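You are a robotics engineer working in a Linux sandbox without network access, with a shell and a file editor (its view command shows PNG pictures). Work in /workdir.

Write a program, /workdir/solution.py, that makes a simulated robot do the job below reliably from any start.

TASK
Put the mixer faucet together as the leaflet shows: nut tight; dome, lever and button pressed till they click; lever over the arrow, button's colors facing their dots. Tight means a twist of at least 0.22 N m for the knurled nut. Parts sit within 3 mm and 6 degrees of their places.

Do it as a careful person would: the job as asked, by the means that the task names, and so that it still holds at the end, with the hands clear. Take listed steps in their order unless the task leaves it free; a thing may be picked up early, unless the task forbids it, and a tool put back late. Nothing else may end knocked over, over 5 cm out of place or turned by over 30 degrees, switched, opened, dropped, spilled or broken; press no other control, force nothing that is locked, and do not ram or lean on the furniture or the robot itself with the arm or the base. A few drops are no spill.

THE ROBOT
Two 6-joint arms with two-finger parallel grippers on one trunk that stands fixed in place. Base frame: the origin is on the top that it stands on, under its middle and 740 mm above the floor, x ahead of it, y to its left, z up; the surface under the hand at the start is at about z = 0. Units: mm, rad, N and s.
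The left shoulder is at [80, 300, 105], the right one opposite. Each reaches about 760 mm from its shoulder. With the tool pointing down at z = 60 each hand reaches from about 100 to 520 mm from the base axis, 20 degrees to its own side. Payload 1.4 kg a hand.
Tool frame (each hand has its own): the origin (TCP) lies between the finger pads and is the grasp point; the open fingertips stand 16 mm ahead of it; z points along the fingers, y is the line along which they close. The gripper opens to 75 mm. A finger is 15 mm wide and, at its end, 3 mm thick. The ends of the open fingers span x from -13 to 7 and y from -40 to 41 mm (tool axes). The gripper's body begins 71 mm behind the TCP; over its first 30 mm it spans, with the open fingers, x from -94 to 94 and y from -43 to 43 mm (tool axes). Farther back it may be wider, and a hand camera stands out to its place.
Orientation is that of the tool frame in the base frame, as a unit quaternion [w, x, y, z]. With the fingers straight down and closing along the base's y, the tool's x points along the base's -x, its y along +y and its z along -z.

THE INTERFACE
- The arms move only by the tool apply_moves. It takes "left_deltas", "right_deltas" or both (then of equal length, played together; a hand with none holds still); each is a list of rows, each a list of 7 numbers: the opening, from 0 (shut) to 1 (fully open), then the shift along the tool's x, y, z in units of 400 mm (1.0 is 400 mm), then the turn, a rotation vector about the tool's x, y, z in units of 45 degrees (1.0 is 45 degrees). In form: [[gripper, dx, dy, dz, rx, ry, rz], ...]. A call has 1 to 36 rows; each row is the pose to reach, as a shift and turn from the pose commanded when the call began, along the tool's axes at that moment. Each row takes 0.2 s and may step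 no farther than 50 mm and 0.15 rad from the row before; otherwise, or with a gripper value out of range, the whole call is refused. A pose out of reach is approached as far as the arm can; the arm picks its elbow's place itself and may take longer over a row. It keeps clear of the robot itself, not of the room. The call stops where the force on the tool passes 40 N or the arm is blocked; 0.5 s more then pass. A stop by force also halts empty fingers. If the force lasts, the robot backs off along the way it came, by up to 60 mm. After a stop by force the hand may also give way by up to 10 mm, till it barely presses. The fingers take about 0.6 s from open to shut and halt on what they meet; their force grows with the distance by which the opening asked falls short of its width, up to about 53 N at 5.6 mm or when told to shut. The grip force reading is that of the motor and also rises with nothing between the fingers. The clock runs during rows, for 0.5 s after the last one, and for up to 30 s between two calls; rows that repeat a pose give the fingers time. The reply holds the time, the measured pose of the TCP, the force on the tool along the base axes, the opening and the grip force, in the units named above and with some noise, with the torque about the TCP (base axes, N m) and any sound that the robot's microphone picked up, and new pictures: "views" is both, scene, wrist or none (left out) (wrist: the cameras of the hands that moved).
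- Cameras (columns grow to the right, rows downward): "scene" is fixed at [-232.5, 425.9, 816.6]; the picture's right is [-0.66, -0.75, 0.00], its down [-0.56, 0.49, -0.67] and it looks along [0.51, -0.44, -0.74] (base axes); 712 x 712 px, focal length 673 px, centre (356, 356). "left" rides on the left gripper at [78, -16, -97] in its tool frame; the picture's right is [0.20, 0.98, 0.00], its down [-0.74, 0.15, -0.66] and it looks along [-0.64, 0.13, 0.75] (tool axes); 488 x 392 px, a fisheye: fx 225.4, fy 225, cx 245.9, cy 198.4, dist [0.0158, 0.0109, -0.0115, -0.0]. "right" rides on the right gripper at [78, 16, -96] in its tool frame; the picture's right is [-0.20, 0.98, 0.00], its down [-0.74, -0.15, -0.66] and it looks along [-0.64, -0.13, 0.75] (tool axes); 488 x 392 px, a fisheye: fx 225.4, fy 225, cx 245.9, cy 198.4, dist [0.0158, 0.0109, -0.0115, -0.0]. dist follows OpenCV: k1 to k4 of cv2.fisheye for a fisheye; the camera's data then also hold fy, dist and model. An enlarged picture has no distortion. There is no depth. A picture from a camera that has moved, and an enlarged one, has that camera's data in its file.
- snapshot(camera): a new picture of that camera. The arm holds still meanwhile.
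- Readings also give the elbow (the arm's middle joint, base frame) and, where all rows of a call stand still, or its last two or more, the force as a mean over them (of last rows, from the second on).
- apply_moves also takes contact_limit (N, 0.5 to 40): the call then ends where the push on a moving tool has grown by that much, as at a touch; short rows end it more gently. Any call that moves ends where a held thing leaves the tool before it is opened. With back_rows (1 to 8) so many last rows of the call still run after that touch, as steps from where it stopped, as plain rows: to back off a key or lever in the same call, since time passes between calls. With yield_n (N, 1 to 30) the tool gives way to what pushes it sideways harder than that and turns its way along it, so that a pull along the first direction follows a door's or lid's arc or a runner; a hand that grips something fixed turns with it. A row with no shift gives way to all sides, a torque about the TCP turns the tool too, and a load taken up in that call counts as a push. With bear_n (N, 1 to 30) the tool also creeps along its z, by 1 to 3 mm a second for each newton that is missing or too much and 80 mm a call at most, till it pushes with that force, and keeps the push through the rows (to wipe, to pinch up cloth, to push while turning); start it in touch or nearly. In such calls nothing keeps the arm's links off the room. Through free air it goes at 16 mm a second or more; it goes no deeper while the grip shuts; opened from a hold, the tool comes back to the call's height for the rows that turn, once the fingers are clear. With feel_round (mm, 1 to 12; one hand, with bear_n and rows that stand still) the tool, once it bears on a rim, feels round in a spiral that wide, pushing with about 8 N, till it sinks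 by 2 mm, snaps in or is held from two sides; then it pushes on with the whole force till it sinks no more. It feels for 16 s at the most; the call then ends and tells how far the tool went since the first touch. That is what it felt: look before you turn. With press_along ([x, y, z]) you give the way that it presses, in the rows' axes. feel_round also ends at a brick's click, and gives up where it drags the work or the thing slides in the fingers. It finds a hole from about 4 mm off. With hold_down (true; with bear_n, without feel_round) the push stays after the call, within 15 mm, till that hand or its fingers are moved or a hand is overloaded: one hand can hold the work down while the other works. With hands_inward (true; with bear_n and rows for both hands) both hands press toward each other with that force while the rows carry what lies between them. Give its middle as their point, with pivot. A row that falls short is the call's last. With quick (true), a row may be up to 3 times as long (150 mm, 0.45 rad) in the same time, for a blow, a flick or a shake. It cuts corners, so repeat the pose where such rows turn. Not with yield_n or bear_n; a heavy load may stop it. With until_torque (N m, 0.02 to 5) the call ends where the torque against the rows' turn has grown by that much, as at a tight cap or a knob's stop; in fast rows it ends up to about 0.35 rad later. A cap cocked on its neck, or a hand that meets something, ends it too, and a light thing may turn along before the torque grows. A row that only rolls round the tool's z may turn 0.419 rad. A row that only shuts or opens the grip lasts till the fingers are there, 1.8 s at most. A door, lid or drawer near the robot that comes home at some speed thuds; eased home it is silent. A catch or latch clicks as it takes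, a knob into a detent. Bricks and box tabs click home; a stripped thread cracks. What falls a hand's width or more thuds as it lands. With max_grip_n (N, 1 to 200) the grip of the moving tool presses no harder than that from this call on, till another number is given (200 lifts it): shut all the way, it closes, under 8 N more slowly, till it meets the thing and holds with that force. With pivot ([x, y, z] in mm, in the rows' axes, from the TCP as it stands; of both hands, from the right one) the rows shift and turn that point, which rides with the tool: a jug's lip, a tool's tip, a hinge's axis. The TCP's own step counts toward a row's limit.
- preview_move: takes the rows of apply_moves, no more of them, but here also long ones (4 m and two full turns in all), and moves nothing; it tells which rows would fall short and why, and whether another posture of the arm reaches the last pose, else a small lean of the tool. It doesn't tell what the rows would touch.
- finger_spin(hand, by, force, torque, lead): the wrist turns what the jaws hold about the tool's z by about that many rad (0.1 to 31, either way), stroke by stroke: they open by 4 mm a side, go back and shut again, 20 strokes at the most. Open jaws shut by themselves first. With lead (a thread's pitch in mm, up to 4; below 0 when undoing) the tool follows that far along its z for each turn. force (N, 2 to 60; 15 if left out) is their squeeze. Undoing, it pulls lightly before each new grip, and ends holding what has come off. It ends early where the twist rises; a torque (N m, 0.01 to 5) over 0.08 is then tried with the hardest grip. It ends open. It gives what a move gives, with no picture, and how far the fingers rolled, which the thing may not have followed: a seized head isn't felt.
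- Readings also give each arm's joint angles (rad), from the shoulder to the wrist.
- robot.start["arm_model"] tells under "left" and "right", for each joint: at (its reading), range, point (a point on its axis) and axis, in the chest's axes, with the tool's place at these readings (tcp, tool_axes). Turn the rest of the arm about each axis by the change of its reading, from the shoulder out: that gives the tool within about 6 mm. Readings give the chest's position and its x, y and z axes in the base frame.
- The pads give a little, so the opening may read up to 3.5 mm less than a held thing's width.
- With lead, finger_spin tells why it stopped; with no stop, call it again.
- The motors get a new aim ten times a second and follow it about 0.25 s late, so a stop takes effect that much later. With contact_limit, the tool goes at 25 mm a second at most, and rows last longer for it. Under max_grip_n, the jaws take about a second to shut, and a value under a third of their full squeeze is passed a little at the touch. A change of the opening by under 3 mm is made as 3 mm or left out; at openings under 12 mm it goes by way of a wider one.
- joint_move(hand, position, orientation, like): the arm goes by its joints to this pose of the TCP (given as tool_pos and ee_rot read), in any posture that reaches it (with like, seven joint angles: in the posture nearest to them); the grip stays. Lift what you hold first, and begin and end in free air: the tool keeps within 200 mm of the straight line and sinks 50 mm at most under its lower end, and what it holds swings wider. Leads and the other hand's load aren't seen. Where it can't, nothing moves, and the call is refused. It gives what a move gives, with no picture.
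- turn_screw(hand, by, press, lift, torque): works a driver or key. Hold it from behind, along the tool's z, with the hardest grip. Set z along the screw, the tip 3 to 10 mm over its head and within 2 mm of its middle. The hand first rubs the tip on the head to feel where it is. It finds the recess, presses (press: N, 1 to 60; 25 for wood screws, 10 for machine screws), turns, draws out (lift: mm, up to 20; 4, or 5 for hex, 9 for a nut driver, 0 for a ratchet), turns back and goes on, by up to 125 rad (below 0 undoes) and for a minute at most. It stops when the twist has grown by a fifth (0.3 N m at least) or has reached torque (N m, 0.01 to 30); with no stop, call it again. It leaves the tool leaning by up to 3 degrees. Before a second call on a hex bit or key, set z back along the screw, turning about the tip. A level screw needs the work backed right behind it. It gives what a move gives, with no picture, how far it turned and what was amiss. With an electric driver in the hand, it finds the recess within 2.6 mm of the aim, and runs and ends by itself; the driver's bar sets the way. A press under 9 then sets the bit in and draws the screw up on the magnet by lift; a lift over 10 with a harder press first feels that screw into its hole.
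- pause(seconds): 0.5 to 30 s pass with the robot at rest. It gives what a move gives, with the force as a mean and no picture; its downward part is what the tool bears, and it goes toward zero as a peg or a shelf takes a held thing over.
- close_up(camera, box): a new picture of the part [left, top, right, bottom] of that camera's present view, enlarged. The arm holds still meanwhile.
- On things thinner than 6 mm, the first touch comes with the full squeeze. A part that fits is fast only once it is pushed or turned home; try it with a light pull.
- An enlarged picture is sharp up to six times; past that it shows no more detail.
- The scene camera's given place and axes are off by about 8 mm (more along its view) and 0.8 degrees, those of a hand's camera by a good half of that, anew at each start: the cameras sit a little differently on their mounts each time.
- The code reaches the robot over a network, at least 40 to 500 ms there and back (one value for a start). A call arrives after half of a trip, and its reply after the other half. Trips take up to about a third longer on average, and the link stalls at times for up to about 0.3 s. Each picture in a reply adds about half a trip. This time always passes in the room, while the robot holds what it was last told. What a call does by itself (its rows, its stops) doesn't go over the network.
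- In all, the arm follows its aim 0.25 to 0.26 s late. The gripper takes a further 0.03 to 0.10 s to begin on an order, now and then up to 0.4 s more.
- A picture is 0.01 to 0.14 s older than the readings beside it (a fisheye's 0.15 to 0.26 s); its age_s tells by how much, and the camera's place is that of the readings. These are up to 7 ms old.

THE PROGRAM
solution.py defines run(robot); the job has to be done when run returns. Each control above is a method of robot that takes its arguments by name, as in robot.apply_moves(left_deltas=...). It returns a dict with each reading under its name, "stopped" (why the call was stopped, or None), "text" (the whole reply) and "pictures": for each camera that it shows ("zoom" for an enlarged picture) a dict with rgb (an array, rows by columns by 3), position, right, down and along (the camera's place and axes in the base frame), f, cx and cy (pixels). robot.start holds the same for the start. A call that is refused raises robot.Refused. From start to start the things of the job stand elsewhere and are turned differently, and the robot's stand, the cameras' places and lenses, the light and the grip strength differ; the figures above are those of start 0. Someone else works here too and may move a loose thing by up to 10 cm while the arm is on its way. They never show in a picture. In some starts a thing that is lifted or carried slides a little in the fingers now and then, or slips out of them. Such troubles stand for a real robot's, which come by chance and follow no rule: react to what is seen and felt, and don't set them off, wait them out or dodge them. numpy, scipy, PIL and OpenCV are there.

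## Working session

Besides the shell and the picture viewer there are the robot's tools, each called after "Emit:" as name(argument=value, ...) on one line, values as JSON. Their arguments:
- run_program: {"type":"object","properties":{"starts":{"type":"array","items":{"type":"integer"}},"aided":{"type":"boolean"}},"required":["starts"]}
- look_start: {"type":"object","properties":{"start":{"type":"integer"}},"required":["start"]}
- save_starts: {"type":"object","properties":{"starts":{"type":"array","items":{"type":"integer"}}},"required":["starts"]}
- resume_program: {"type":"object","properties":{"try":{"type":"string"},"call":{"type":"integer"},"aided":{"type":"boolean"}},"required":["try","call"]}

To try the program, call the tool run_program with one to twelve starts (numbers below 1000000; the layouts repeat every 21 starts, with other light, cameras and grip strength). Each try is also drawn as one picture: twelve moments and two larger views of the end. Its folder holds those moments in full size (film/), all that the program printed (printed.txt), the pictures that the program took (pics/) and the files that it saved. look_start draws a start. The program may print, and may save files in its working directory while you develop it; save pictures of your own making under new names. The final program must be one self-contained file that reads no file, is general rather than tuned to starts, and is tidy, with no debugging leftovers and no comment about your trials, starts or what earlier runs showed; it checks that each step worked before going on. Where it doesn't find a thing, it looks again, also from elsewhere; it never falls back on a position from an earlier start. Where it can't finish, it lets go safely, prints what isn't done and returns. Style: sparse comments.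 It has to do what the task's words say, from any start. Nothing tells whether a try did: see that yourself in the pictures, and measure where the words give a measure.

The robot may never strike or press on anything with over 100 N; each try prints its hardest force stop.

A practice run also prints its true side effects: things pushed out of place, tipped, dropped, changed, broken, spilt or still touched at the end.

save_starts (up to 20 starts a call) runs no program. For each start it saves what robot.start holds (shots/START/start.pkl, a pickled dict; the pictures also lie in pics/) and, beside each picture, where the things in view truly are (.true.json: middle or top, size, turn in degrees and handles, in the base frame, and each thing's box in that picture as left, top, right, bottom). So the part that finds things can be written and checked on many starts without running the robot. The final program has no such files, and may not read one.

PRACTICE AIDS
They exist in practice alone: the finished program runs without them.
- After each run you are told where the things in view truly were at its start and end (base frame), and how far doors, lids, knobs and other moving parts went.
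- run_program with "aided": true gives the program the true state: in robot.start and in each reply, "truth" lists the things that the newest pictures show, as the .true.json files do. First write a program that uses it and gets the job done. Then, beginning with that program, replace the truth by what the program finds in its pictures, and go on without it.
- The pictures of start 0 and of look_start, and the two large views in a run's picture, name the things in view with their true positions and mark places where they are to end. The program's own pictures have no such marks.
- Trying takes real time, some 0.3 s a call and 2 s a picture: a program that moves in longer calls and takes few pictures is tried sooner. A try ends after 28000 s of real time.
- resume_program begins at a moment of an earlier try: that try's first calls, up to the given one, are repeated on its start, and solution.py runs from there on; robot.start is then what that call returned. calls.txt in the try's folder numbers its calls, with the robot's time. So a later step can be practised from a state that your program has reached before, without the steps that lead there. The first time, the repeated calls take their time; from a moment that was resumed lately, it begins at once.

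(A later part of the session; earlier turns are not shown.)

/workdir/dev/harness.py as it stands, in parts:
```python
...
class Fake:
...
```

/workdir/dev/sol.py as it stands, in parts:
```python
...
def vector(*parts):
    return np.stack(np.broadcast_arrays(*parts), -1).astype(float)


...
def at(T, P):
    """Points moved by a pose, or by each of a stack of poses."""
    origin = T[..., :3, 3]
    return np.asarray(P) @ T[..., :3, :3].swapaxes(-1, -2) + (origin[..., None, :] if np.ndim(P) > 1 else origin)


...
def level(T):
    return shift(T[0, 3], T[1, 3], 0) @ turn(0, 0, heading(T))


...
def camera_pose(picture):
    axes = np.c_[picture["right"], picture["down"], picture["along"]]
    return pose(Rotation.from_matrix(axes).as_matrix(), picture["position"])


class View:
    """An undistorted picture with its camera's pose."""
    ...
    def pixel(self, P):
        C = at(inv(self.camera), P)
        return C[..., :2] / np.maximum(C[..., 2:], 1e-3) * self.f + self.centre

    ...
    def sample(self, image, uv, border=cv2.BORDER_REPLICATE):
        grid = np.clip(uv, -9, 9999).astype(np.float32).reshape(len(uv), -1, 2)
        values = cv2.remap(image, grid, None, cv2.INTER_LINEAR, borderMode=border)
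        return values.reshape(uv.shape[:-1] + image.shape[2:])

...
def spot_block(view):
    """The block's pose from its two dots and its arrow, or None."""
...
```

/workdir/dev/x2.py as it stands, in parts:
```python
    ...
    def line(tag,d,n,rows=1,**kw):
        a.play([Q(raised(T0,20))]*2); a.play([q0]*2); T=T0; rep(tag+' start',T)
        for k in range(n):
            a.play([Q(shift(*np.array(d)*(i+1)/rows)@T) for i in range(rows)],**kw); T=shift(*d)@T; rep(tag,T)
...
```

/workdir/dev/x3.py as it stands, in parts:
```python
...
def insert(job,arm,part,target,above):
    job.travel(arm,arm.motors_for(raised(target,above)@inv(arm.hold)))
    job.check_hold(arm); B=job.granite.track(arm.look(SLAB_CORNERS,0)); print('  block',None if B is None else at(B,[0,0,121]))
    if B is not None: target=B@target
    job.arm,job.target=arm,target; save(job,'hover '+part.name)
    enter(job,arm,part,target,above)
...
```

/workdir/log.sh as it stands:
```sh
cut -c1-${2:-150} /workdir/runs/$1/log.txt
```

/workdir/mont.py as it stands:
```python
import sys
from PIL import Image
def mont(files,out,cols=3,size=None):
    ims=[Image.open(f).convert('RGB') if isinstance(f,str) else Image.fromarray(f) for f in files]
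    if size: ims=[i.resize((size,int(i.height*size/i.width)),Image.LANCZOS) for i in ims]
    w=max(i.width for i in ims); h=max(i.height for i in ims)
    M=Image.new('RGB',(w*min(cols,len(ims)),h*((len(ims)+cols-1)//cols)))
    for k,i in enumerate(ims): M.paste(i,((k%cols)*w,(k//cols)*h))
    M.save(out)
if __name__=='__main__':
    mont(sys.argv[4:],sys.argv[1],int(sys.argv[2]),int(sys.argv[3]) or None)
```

```bash
cd /workdir; ./log.sh 015_start1 | head -90
```

```text
left arm calibrated to 1.0 mm
right arm calibrated to 0.8 mm
== CKPT call 46 t=111.1 real=87 wait=66 pics=22 calibrated
foot ring right 2.1 [ 0.  0. 43.] yaw -45.0 tilt 0.0 lean 43.0
  pre #0 foot ring: [-35.76 213.36   1.24] yaw 1.0 tilt 0.1 score 0.79
  pre #1 foot ring: [-36.02 214.01   1.04] yaw 1.0 tilt 0.1 score 0.75
  pre #2 foot ring: [-35.23 214.11   1.04] yaw 1.0 tilt 0.1 score 0.80
  grasp miss [-0.82  0.12  0.4 ] width 56.4 [ 0.8 -0.1  0.3]
   slip 0.7127722328320832 0.7395255975700095 [-0.53 -0.45  0.11] [-0.03  0.09 -0.11]
  hand #3 foot ring: [ -3.71  -1.03 139.47] yaw -44.3 tilt 1.8 score 0.74
   moved in hand [-1.32 -1.27 -0.82] [-0.5  -0.43 -0.  ]
  block [  2.76  -0.88 120.7 ]
== CKPT call 61 t=150.7 real=120 wait=94 pics=27 hover foot ring
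  settle [-0.19  0.1  -1.63] 9 calls [  2.81  -0.77 122.37] yaw -45.2 tilt 0.1 F [0.4 0.9 0.2] w 55.4
    slide 120.4 [  3.11  -0.31 120.79] yaw -45.1 tilt 0.1 [ 0.2 -0.3  0.3]
    slide 117.6 [  3.55   0.29 116.16] yaw -45.2 tilt 0.2 [0.9 0.7 0.6]
    slide 111.0 [  3.74  -0.03 110.74] yaw -45.2 tilt 0.4 [0.9 1.1 0.2]
    slide 102.5 [  3.73   0.63 104.33] yaw -45.3 tilt 0.6 [0.8 0.6 0.9]
    slide 91.2 [ 3.61  0.58 94.38] yaw -45.3 tilt 0.9 [0.4 1.3 0.5]
    slide 80.4 [ 3.84  0.46 80.28] yaw -45.3 tilt 0.7 [0.6 1.3 0.7]
    slide 66.3 [ 4.13  0.14 67.9 ] yaw -45.2 tilt 0.9 [1.2 0.9 0.4]
    slide 53.9 [ 4.18  0.53 54.73] yaw -45.1 tilt 0.4 [1.9 1.4 0.3]
    slide 42.7 [ 4.04  0.69 44.34] yaw -45.1 tilt 0.6 [1.1 1.3 1.6]
    slide 42.7 [ 4.12  0.84 43.07] yaw -45.1 tilt 0.4 [0.6 0.9 0.9]
  slid True
== CKPT call 80 t=177.3 real=144 wait=118 pics=27 in foot ring
  seat #4 foot ring: [ 3.58  1.84 30.26] yaw -45.2 tilt 0.6 score 0.82
== CKPT call 84 t=184.4 real=152 wait=125 pics=28 done foot ring
lower glide ring left 1.5 [ 0.  0. 53.] yaw -120.0 tilt 0.0 lean 36.0
  pre #5 lower glide ring: [-39.83 380.19   9.21] yaw 1.0 tilt 0.7 score 0.85
  pre #6 lower glide ring: [-38.6  379.34   8.97] yaw 1.0 tilt 0.3 score 0.79
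  pre #7 lower glide ring: [-37.25 379.2    9.01] yaw 1.0 tilt 0.1 score 0.74
  grasp miss [-0.41  0.65 -0.58] width 49.2 [-0.6 -0.9  1.2]
   slip 0.7484279393275931 0.7153035625299063 [13.96  5.13  2.83] [-6.94 12.19 -0.01]
  hand #8 lower glide ring: [  1.55 -10.77 144.89] yaw -119.9 tilt 15.1 score 0.75
   moved in hand [12.5   7.18  2.39] [-7.57 13.04 -0.02]
  block [  2.55  -4.8  121.02]
== CKPT call 100 t=217.8 real=190 wait=159 pics=33 hover lower glide ring
  settle [ 0.09  0.33 -0.15] 9 calls [  2.49  -4.48 123.85] yaw -120.2 tilt 0.3 F [-1.5  1.1 -1.2] w 48.8
    slide 121.8 [  2.49  -5.   123.87] yaw -120.3 tilt 0.3 [0.3 0.5 0.5]
    wiggle 0 [  3.75  -5.61 120.94] yaw -120.0 tilt 0.5 [0.4 0.4 1.7]
    slide 118.9 [  3.4   -7.08 121.67] yaw -120.0 tilt 0.3 [-0.4 -0.9  1.1]
    wiggle 1 [  3.56  -7.06 120.24] yaw -120.5 tilt 0.3 [-0.9  1.1  2.8]
    slide 118.2 [  4.32  -7.21 121.47] yaw -120.4 tilt 0.6 [ 0.7 -0.8  1. ]
    wiggle 2 [  3.11  -7.87 119.64] yaw -120.8 tilt 0.7 [-1.7  0.4  3.7]
    slide 117.6 [  4.49  -7.63 121.19] yaw -120.5 tilt 0.9 [-0.4  1.5 -0.3]
    wiggle 3 [  3.25  -8.94 118.81] yaw -120.6 tilt 1.2 [-0.3 -0.2  4.9]
  slid False
== CKPT call 117 t=266.3 real=247 wait=215 pics=33 in lower glide ring
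  seat #9 lower glide ring: [ 2.55 -5.33 39.87] yaw -120.2 tilt 0.3 score 0.53
== CKPT call 121 t=271.3 real=252 wait=219 pics=34 done lower glide ring
spout left 1.4 [ 0.   0.  45.5] yaw 0.0 tilt 0.0 lean 29.0
  pre #10 spout: [ 46.63 244.92   0.17] yaw -88.6 tilt 0.4 score 0.71
  pre #11 spout: [ 47.74 241.97  -0.4 ] yaw -89.3 tilt 0.5 score 0.66
  pre #12 spout: [ 48.98 242.67   0.98] yaw -85.3 tilt 0.4 score 0.67
  grasp miss [-0.92 -0.   -0.62] width 51.5 [ 1.3 -0.2  0.3]
   slip 0.7000152958214992 0.5301909577014006 [0.36 0.26 0.02] [ 0.87 -0.93 -5.53]
  hand #13 spout: [  1.12   6.71 134.77] yaw -4.0 tilt 2.7 score 0.70
   moved in hand [ 1.26  1.91 -0.79] [-1.38 -3.53 -3.87]
  block [  1.61  -2.09 121.85]
== CKPT call 136 t=302.6 real=286 wait=248 pics=39 hover spout
  settle [ 0.03 -1.85 -0.96] 7 calls [  1.71  -3.97 123.04] yaw -0.0 tilt 0.2 F [-0.1  1.9 -3.4] w 51.2
    slide 121.0 [  4.37  -3.72 119.92] yaw 0.4 tilt 0.2 [ 1.9 -2.4 -0.5]
    slide 116.7 [  4.4   -4.07 119.07] yaw 0.2 tilt 1.1 [ 2.4 -3.4  0.6]
    wiggle 0 [  3.17   0.26 118.03] yaw -0.3 tilt 0.6 [ 1.7 -1.2  0.6]
    slide 116.0 [  3.93  -0.05 117.73] yaw -0.1 tilt 0.7 [ 2.5 -3.7 -0.5]
    wiggle 1 [  4.02  -0.66 116.8 ] yaw -0.6 tilt 0.9 [ 2.1 -2.8  2.6]
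    slide 114.8 [  4.66  -0.55 117.43] yaw -0.5 tilt 1.0 [ 1.9 -3.3  0.2]
    wiggle 2 [  3.83  -0.84 116.27] yaw -0.6 tilt 0.7 [ 1.  -0.4  1.7]
    slide 114.3 [  4.66  -0.88 117.29] yaw -0.5 tilt 1.0 [ 2.3 -2.6  0.3]
    wiggle 3 [  3.37  -0.96 115.58] yaw -0.6 tilt 0.7 [ 0.5 -0.6  4.7]
  slid False
   bear [  3.26  -1.45 115.05] yaw -0.6 tilt 2.0 F [ 0.9 -1.5 10.1] w 51.2
== CKPT call 153 t=350.8 real=350 wait=311 pics=39 in spout
  seat #14 spout: [  2.4    4.18 107.  ] yaw -1.3 tilt 1.9 score 0.26
== CKPT call 157 t=358.2 real=358 wait=318 pics=40 done spout
upper glide ring right 2.3 [  0.    0.  102.5] yaw -45.0 tilt 0.0 lean 29.0
  pre #15 upper glide ring: [-39.06 299.01   9.37] yaw 1.0 tilt 0.4 score 0.87
  pre #16 upper glide ring: [-38.76 299.78   9.88] yaw 1.0 tilt 0.3 score 0.84
  pre #17 upper glide ring: [-38.85 299.96   9.3 ] yaw 1.0 tilt 0.1 score 0.80
  grasp miss [ 0.69  0.14 -1.74] width 49.2 [-0.6  0.   0.1]
   slip 0.7147053868861596 0.6509320111965 [ 2.33  1.39 -1.08] [ 1.26 -0.62  0.83]
  hand #18 upper glide ring: [ -0.05   0.53 139.31] yaw -43.6 tilt 0.9 score 0.71
   moved in hand [2.9  0.75 0.12] [ 0.3  -1.14  0.83]
  block [  2.14  -1.2  120.19]
== CKPT call 172 t=393.4 real=388 wait=345 pics=45 hover upper glide ring
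  settle [ 0.24  0.17 -0.96] 8 calls [  2.42  -1.06 123.04] yaw -45.0 tilt 0.1 F [-0.2  0.5  0.6] w 49.2
    slide 121.0 [  3.18  -1.29 123.12] yaw -45.4 tilt 0.7 [ 1.4  0.  -0.6]
    wiggle 0 [  3.59   0.78 119.93] yaw -45.5 tilt 0.7 [0.  1.1 0.8]
    slide 117.9 [  4.28   0.61 120.21] yaw -45.5 tilt 0.8 [0.5 0.8 0.2]
```

```bash
cd /workdir; python3 mont.py pics/m.png 5 380 runs/015_start4/v_00[0-4]*.jpg runs/015_start1/v_00[5-9]*.jpg runs/015_start0/v_01[0-4]*.jpg; ls runs/015_start4/film runs/015_start1/pics | head -40
```

```text
runs/015_start1/pics:
000_left.json
000_left.png
000_right.json
000_right.png
000_scene.json
000_scene.png
004_zoom.json
004_zoom.png
007_zoom.json
007_zoom.png
009_zoom.json
009_zoom.png
012_zoom.json
012_zoom.png
014_zoom.json
014_zoom.png
017_zoom.json
017_zoom.png
019_zoom.json
019_zoom.png
022_zoom.json
022_zoom.png
024_zoom.json
024_zoom.png
027_zoom.json
027_zoom.png
030_zoom.json
030_zoom.png
034_zoom.json
034_zoom.png
037_zoom.json
037_zoom.png
039_zoom.json
039_zoom.png
042_zoom.json
042_zoom.png
045_zoom.json
045_zoom.png
048_zoom.json
```

View /workdir/pics/m.png

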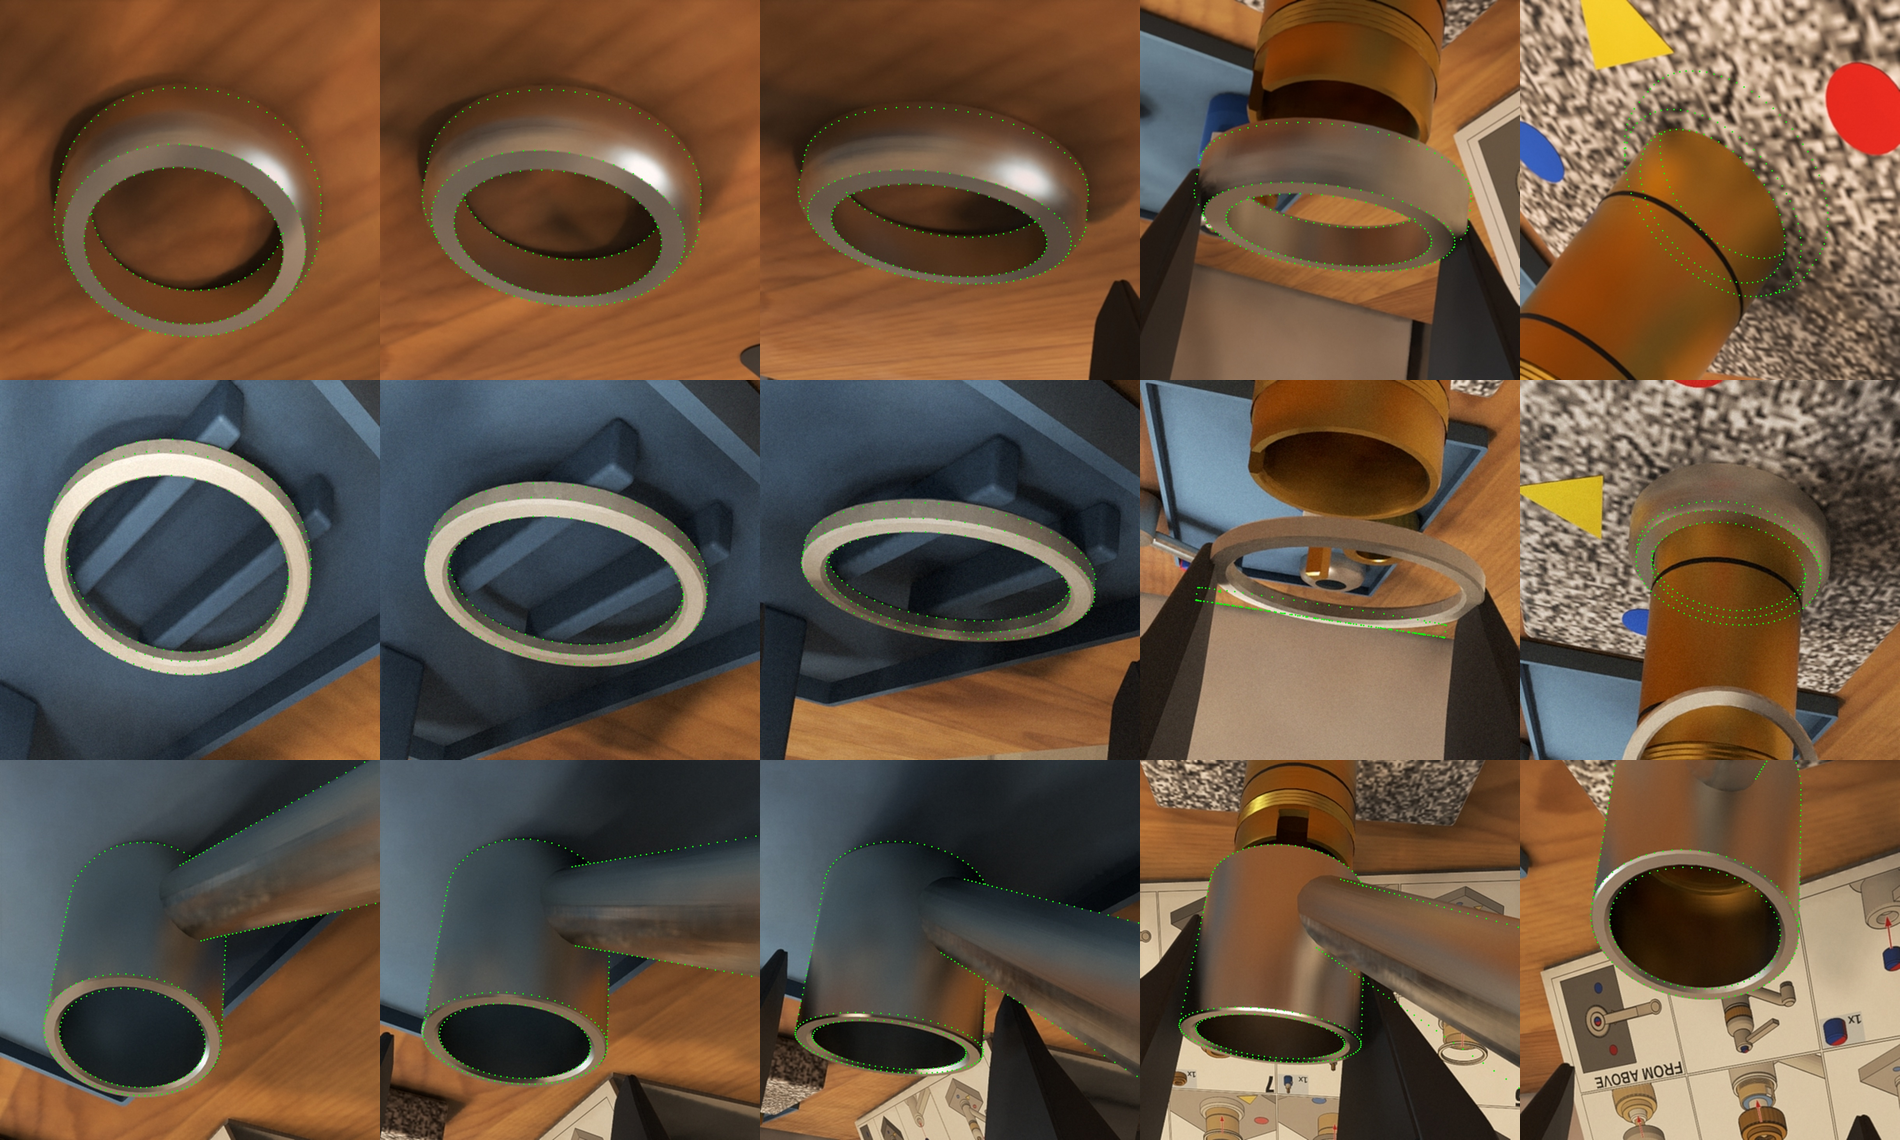

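View /workdir/runs/015_start4/film.png

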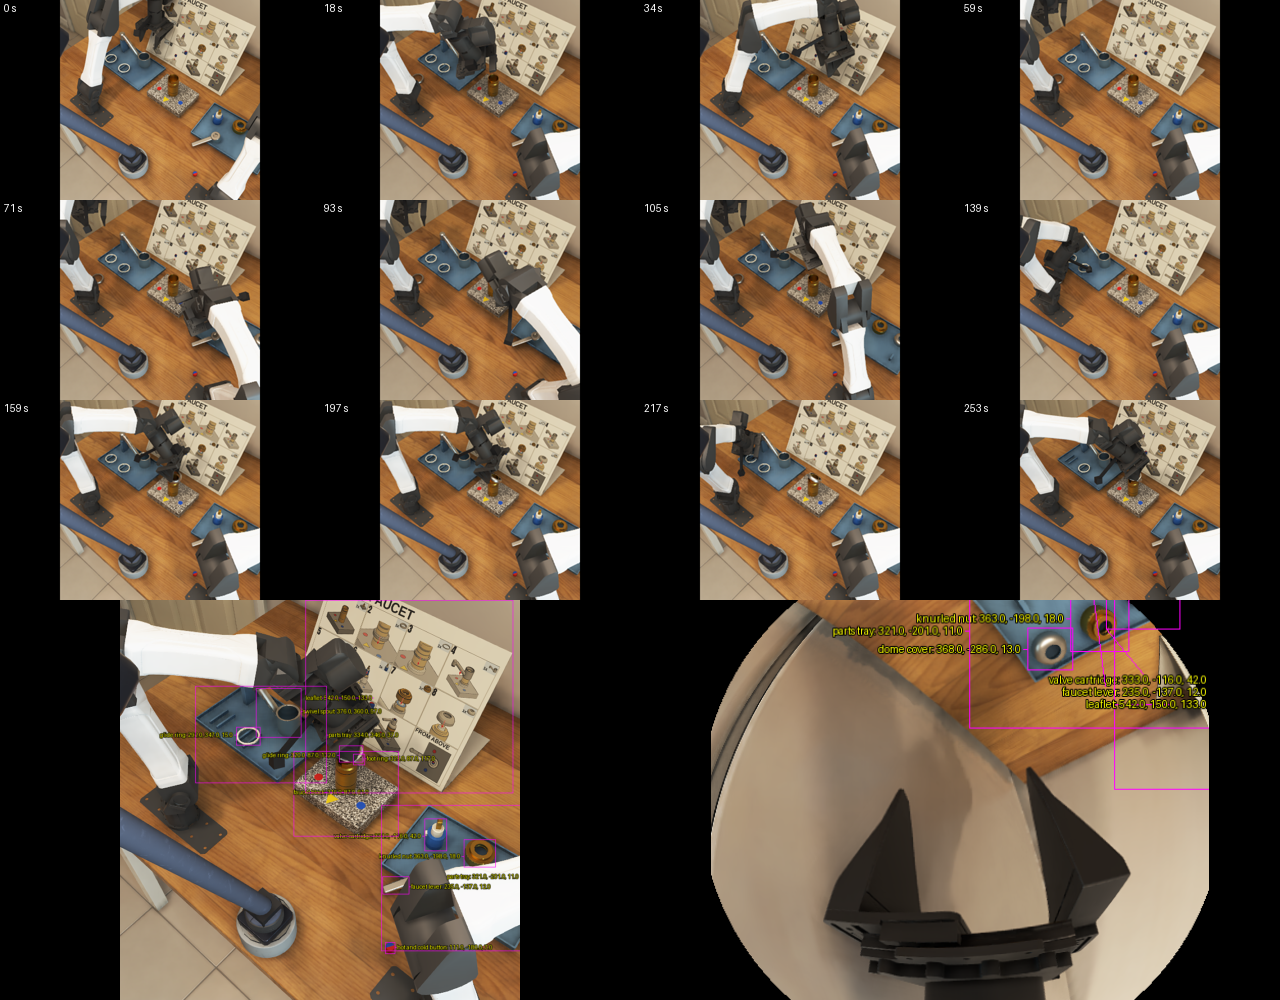

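```bash
cd /workdir; python3 mont.py pics/m.png 5 400 $(for i in $(seq 0 19); do echo shots/$i/pics/000_scene.png; done); python3 mont.py pics/m2.png 8 250 $(for i in $(seq 0 19); do echo shots/$i/pics/000_left.png shots/$i/pics/000_right.png; done)
```

```text
(no output)
```

View /workdir/pics/m.png

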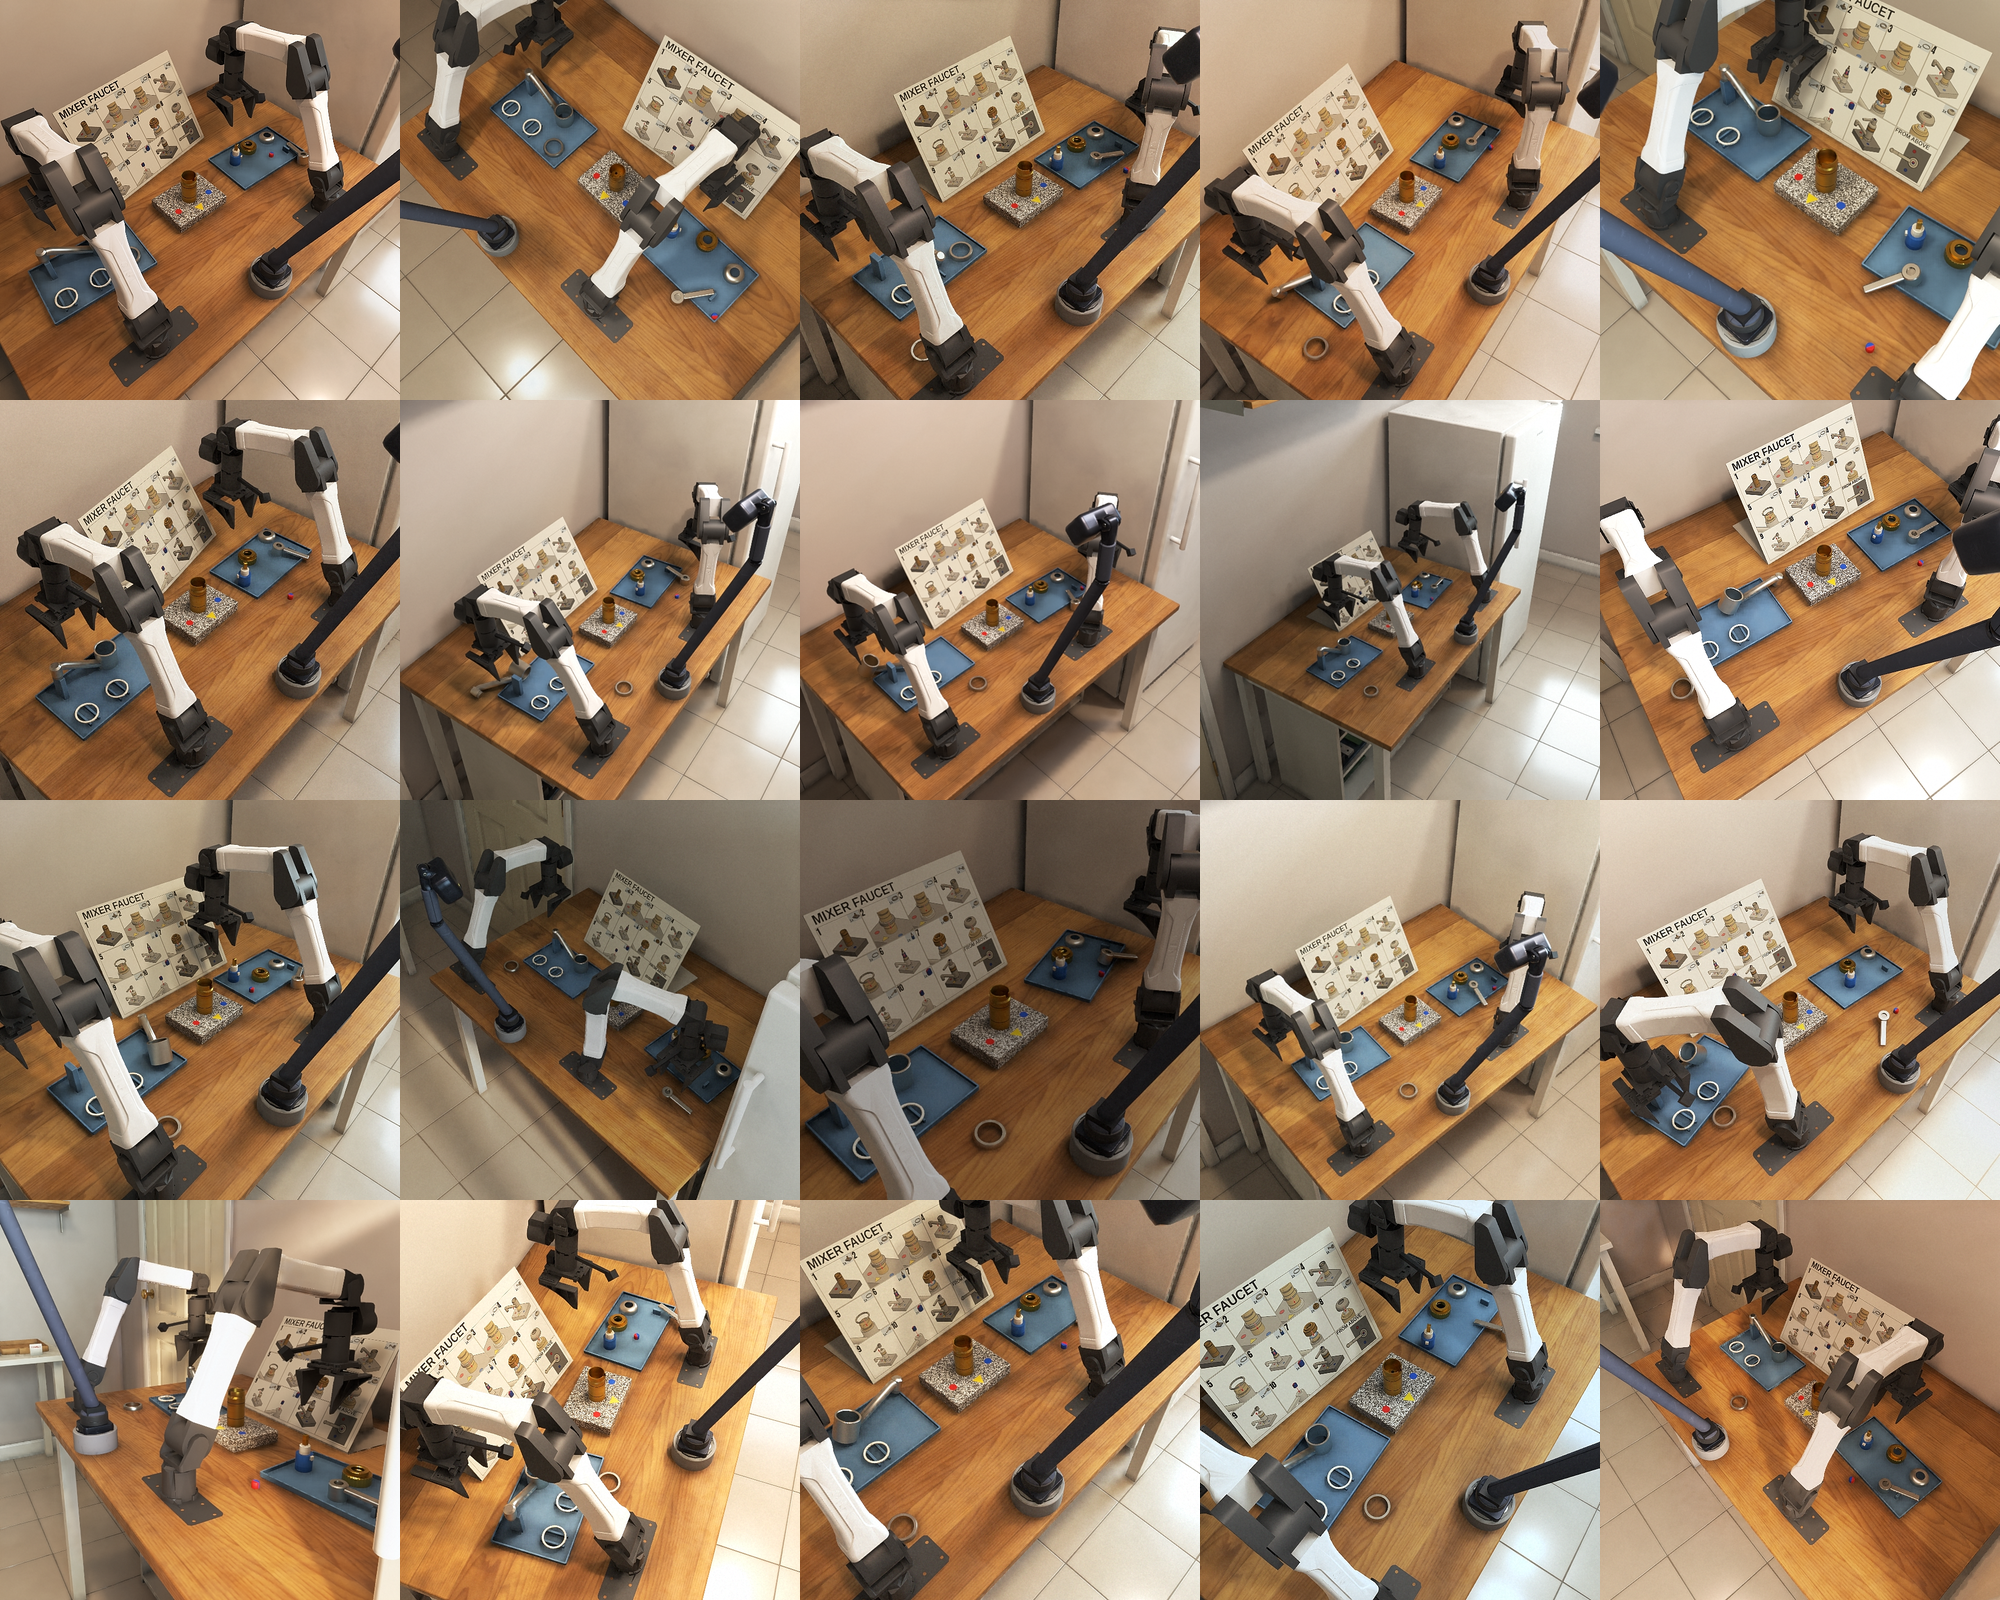

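```bash
cd /workdir/dev; cat > p6.py <<'E'
from harness import *
sys.path.insert(0,'/workdir'); from mont import mont
ims=[]
for st in (0,3,4,6,8,11,13,16,19):
    pic=Fake(st).start['pictures']['scene']; v=View(pic,camera_pose(pic)); B=spot_block(v)
    X,Y=np.meshgrid(np.arange(500,-450,-2.),np.arange(750,-750,-2.),indexing='ij'); P=at(level(B),vector(X,Y,0))
    im=v.sample(v.rgb,v.pixel(P),cv2.BORDER_CONSTANT).copy()
    for y in range(-700,701,100): cv2.line(im,((750-y)//2,0),((750-y)//2,999),(0,255,0) if y%500 else (0,255,255),1)
    for x in range(-400,501,100): cv2.line(im,(0,(500-x)//2),(999,(500-x)//2),(0,255,0) if x%500 else (0,255,255),1)
    ims.append(im)
mont(ims,'/workdir/pics/m.png',3,660)
E
python3 p6.py
```

```text
Traceback (most recent call last):
  File "/workdir/dev/p6.py", line 6, in <module>
    X,Y=np.meshgrid(np.arange(500,-450,-2.),np.arange(750,-750,-2.),indexing='ij'); P=at(level(B),vector(X,Y,0))
                                                                                         ~~~~~^^^
  File "/workdir/dev/sol.py", line 75, in level
    return shift(T[0, 3], T[1, 3], 0) @ turn(0, 0, heading(T))
                 ~^^^^^^
TypeError: 'NoneType' object is not subscriptable
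```

View /workdir/pics/m.png

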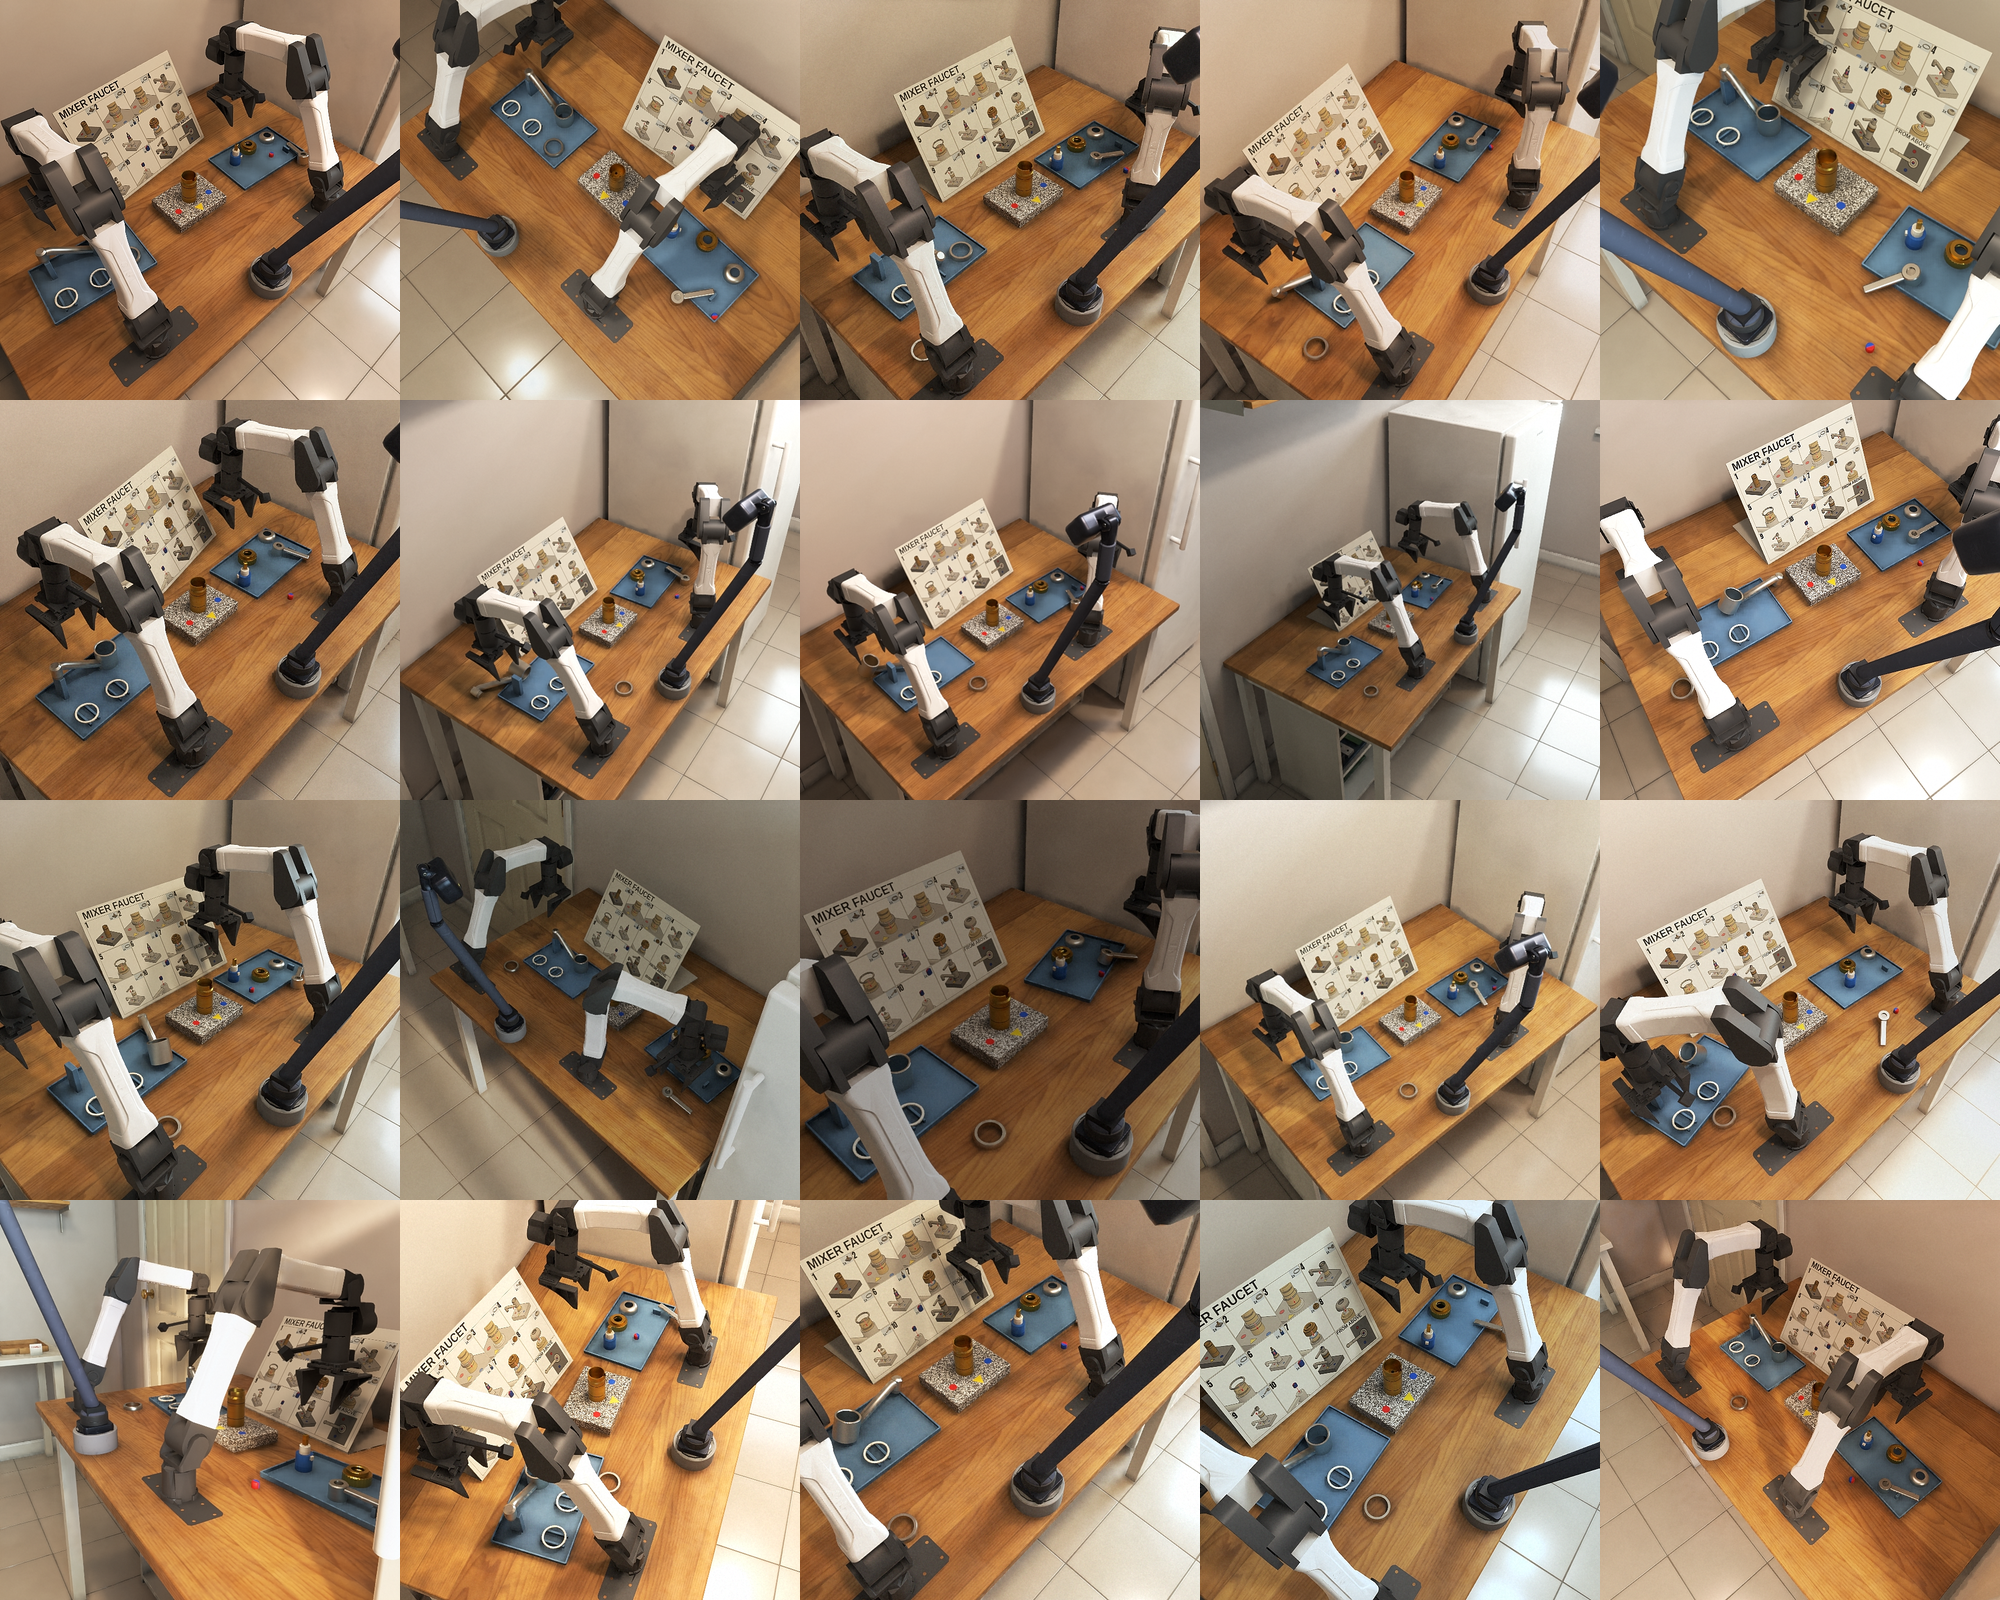

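```bash
cd /workdir/dev; sed -i "s/B=spot_block(v)/B=spot_block(v); print(st,B is None); B=B if B is not None else shift(*[t for t in all_truth(st) if t['name']=='faucet block'][0]['centre'])/" p6.py; python3 p6.py
```

```text
0 False
3 False
4 False
6 False
8 True
11 True
13 False
16 False
19 True
```

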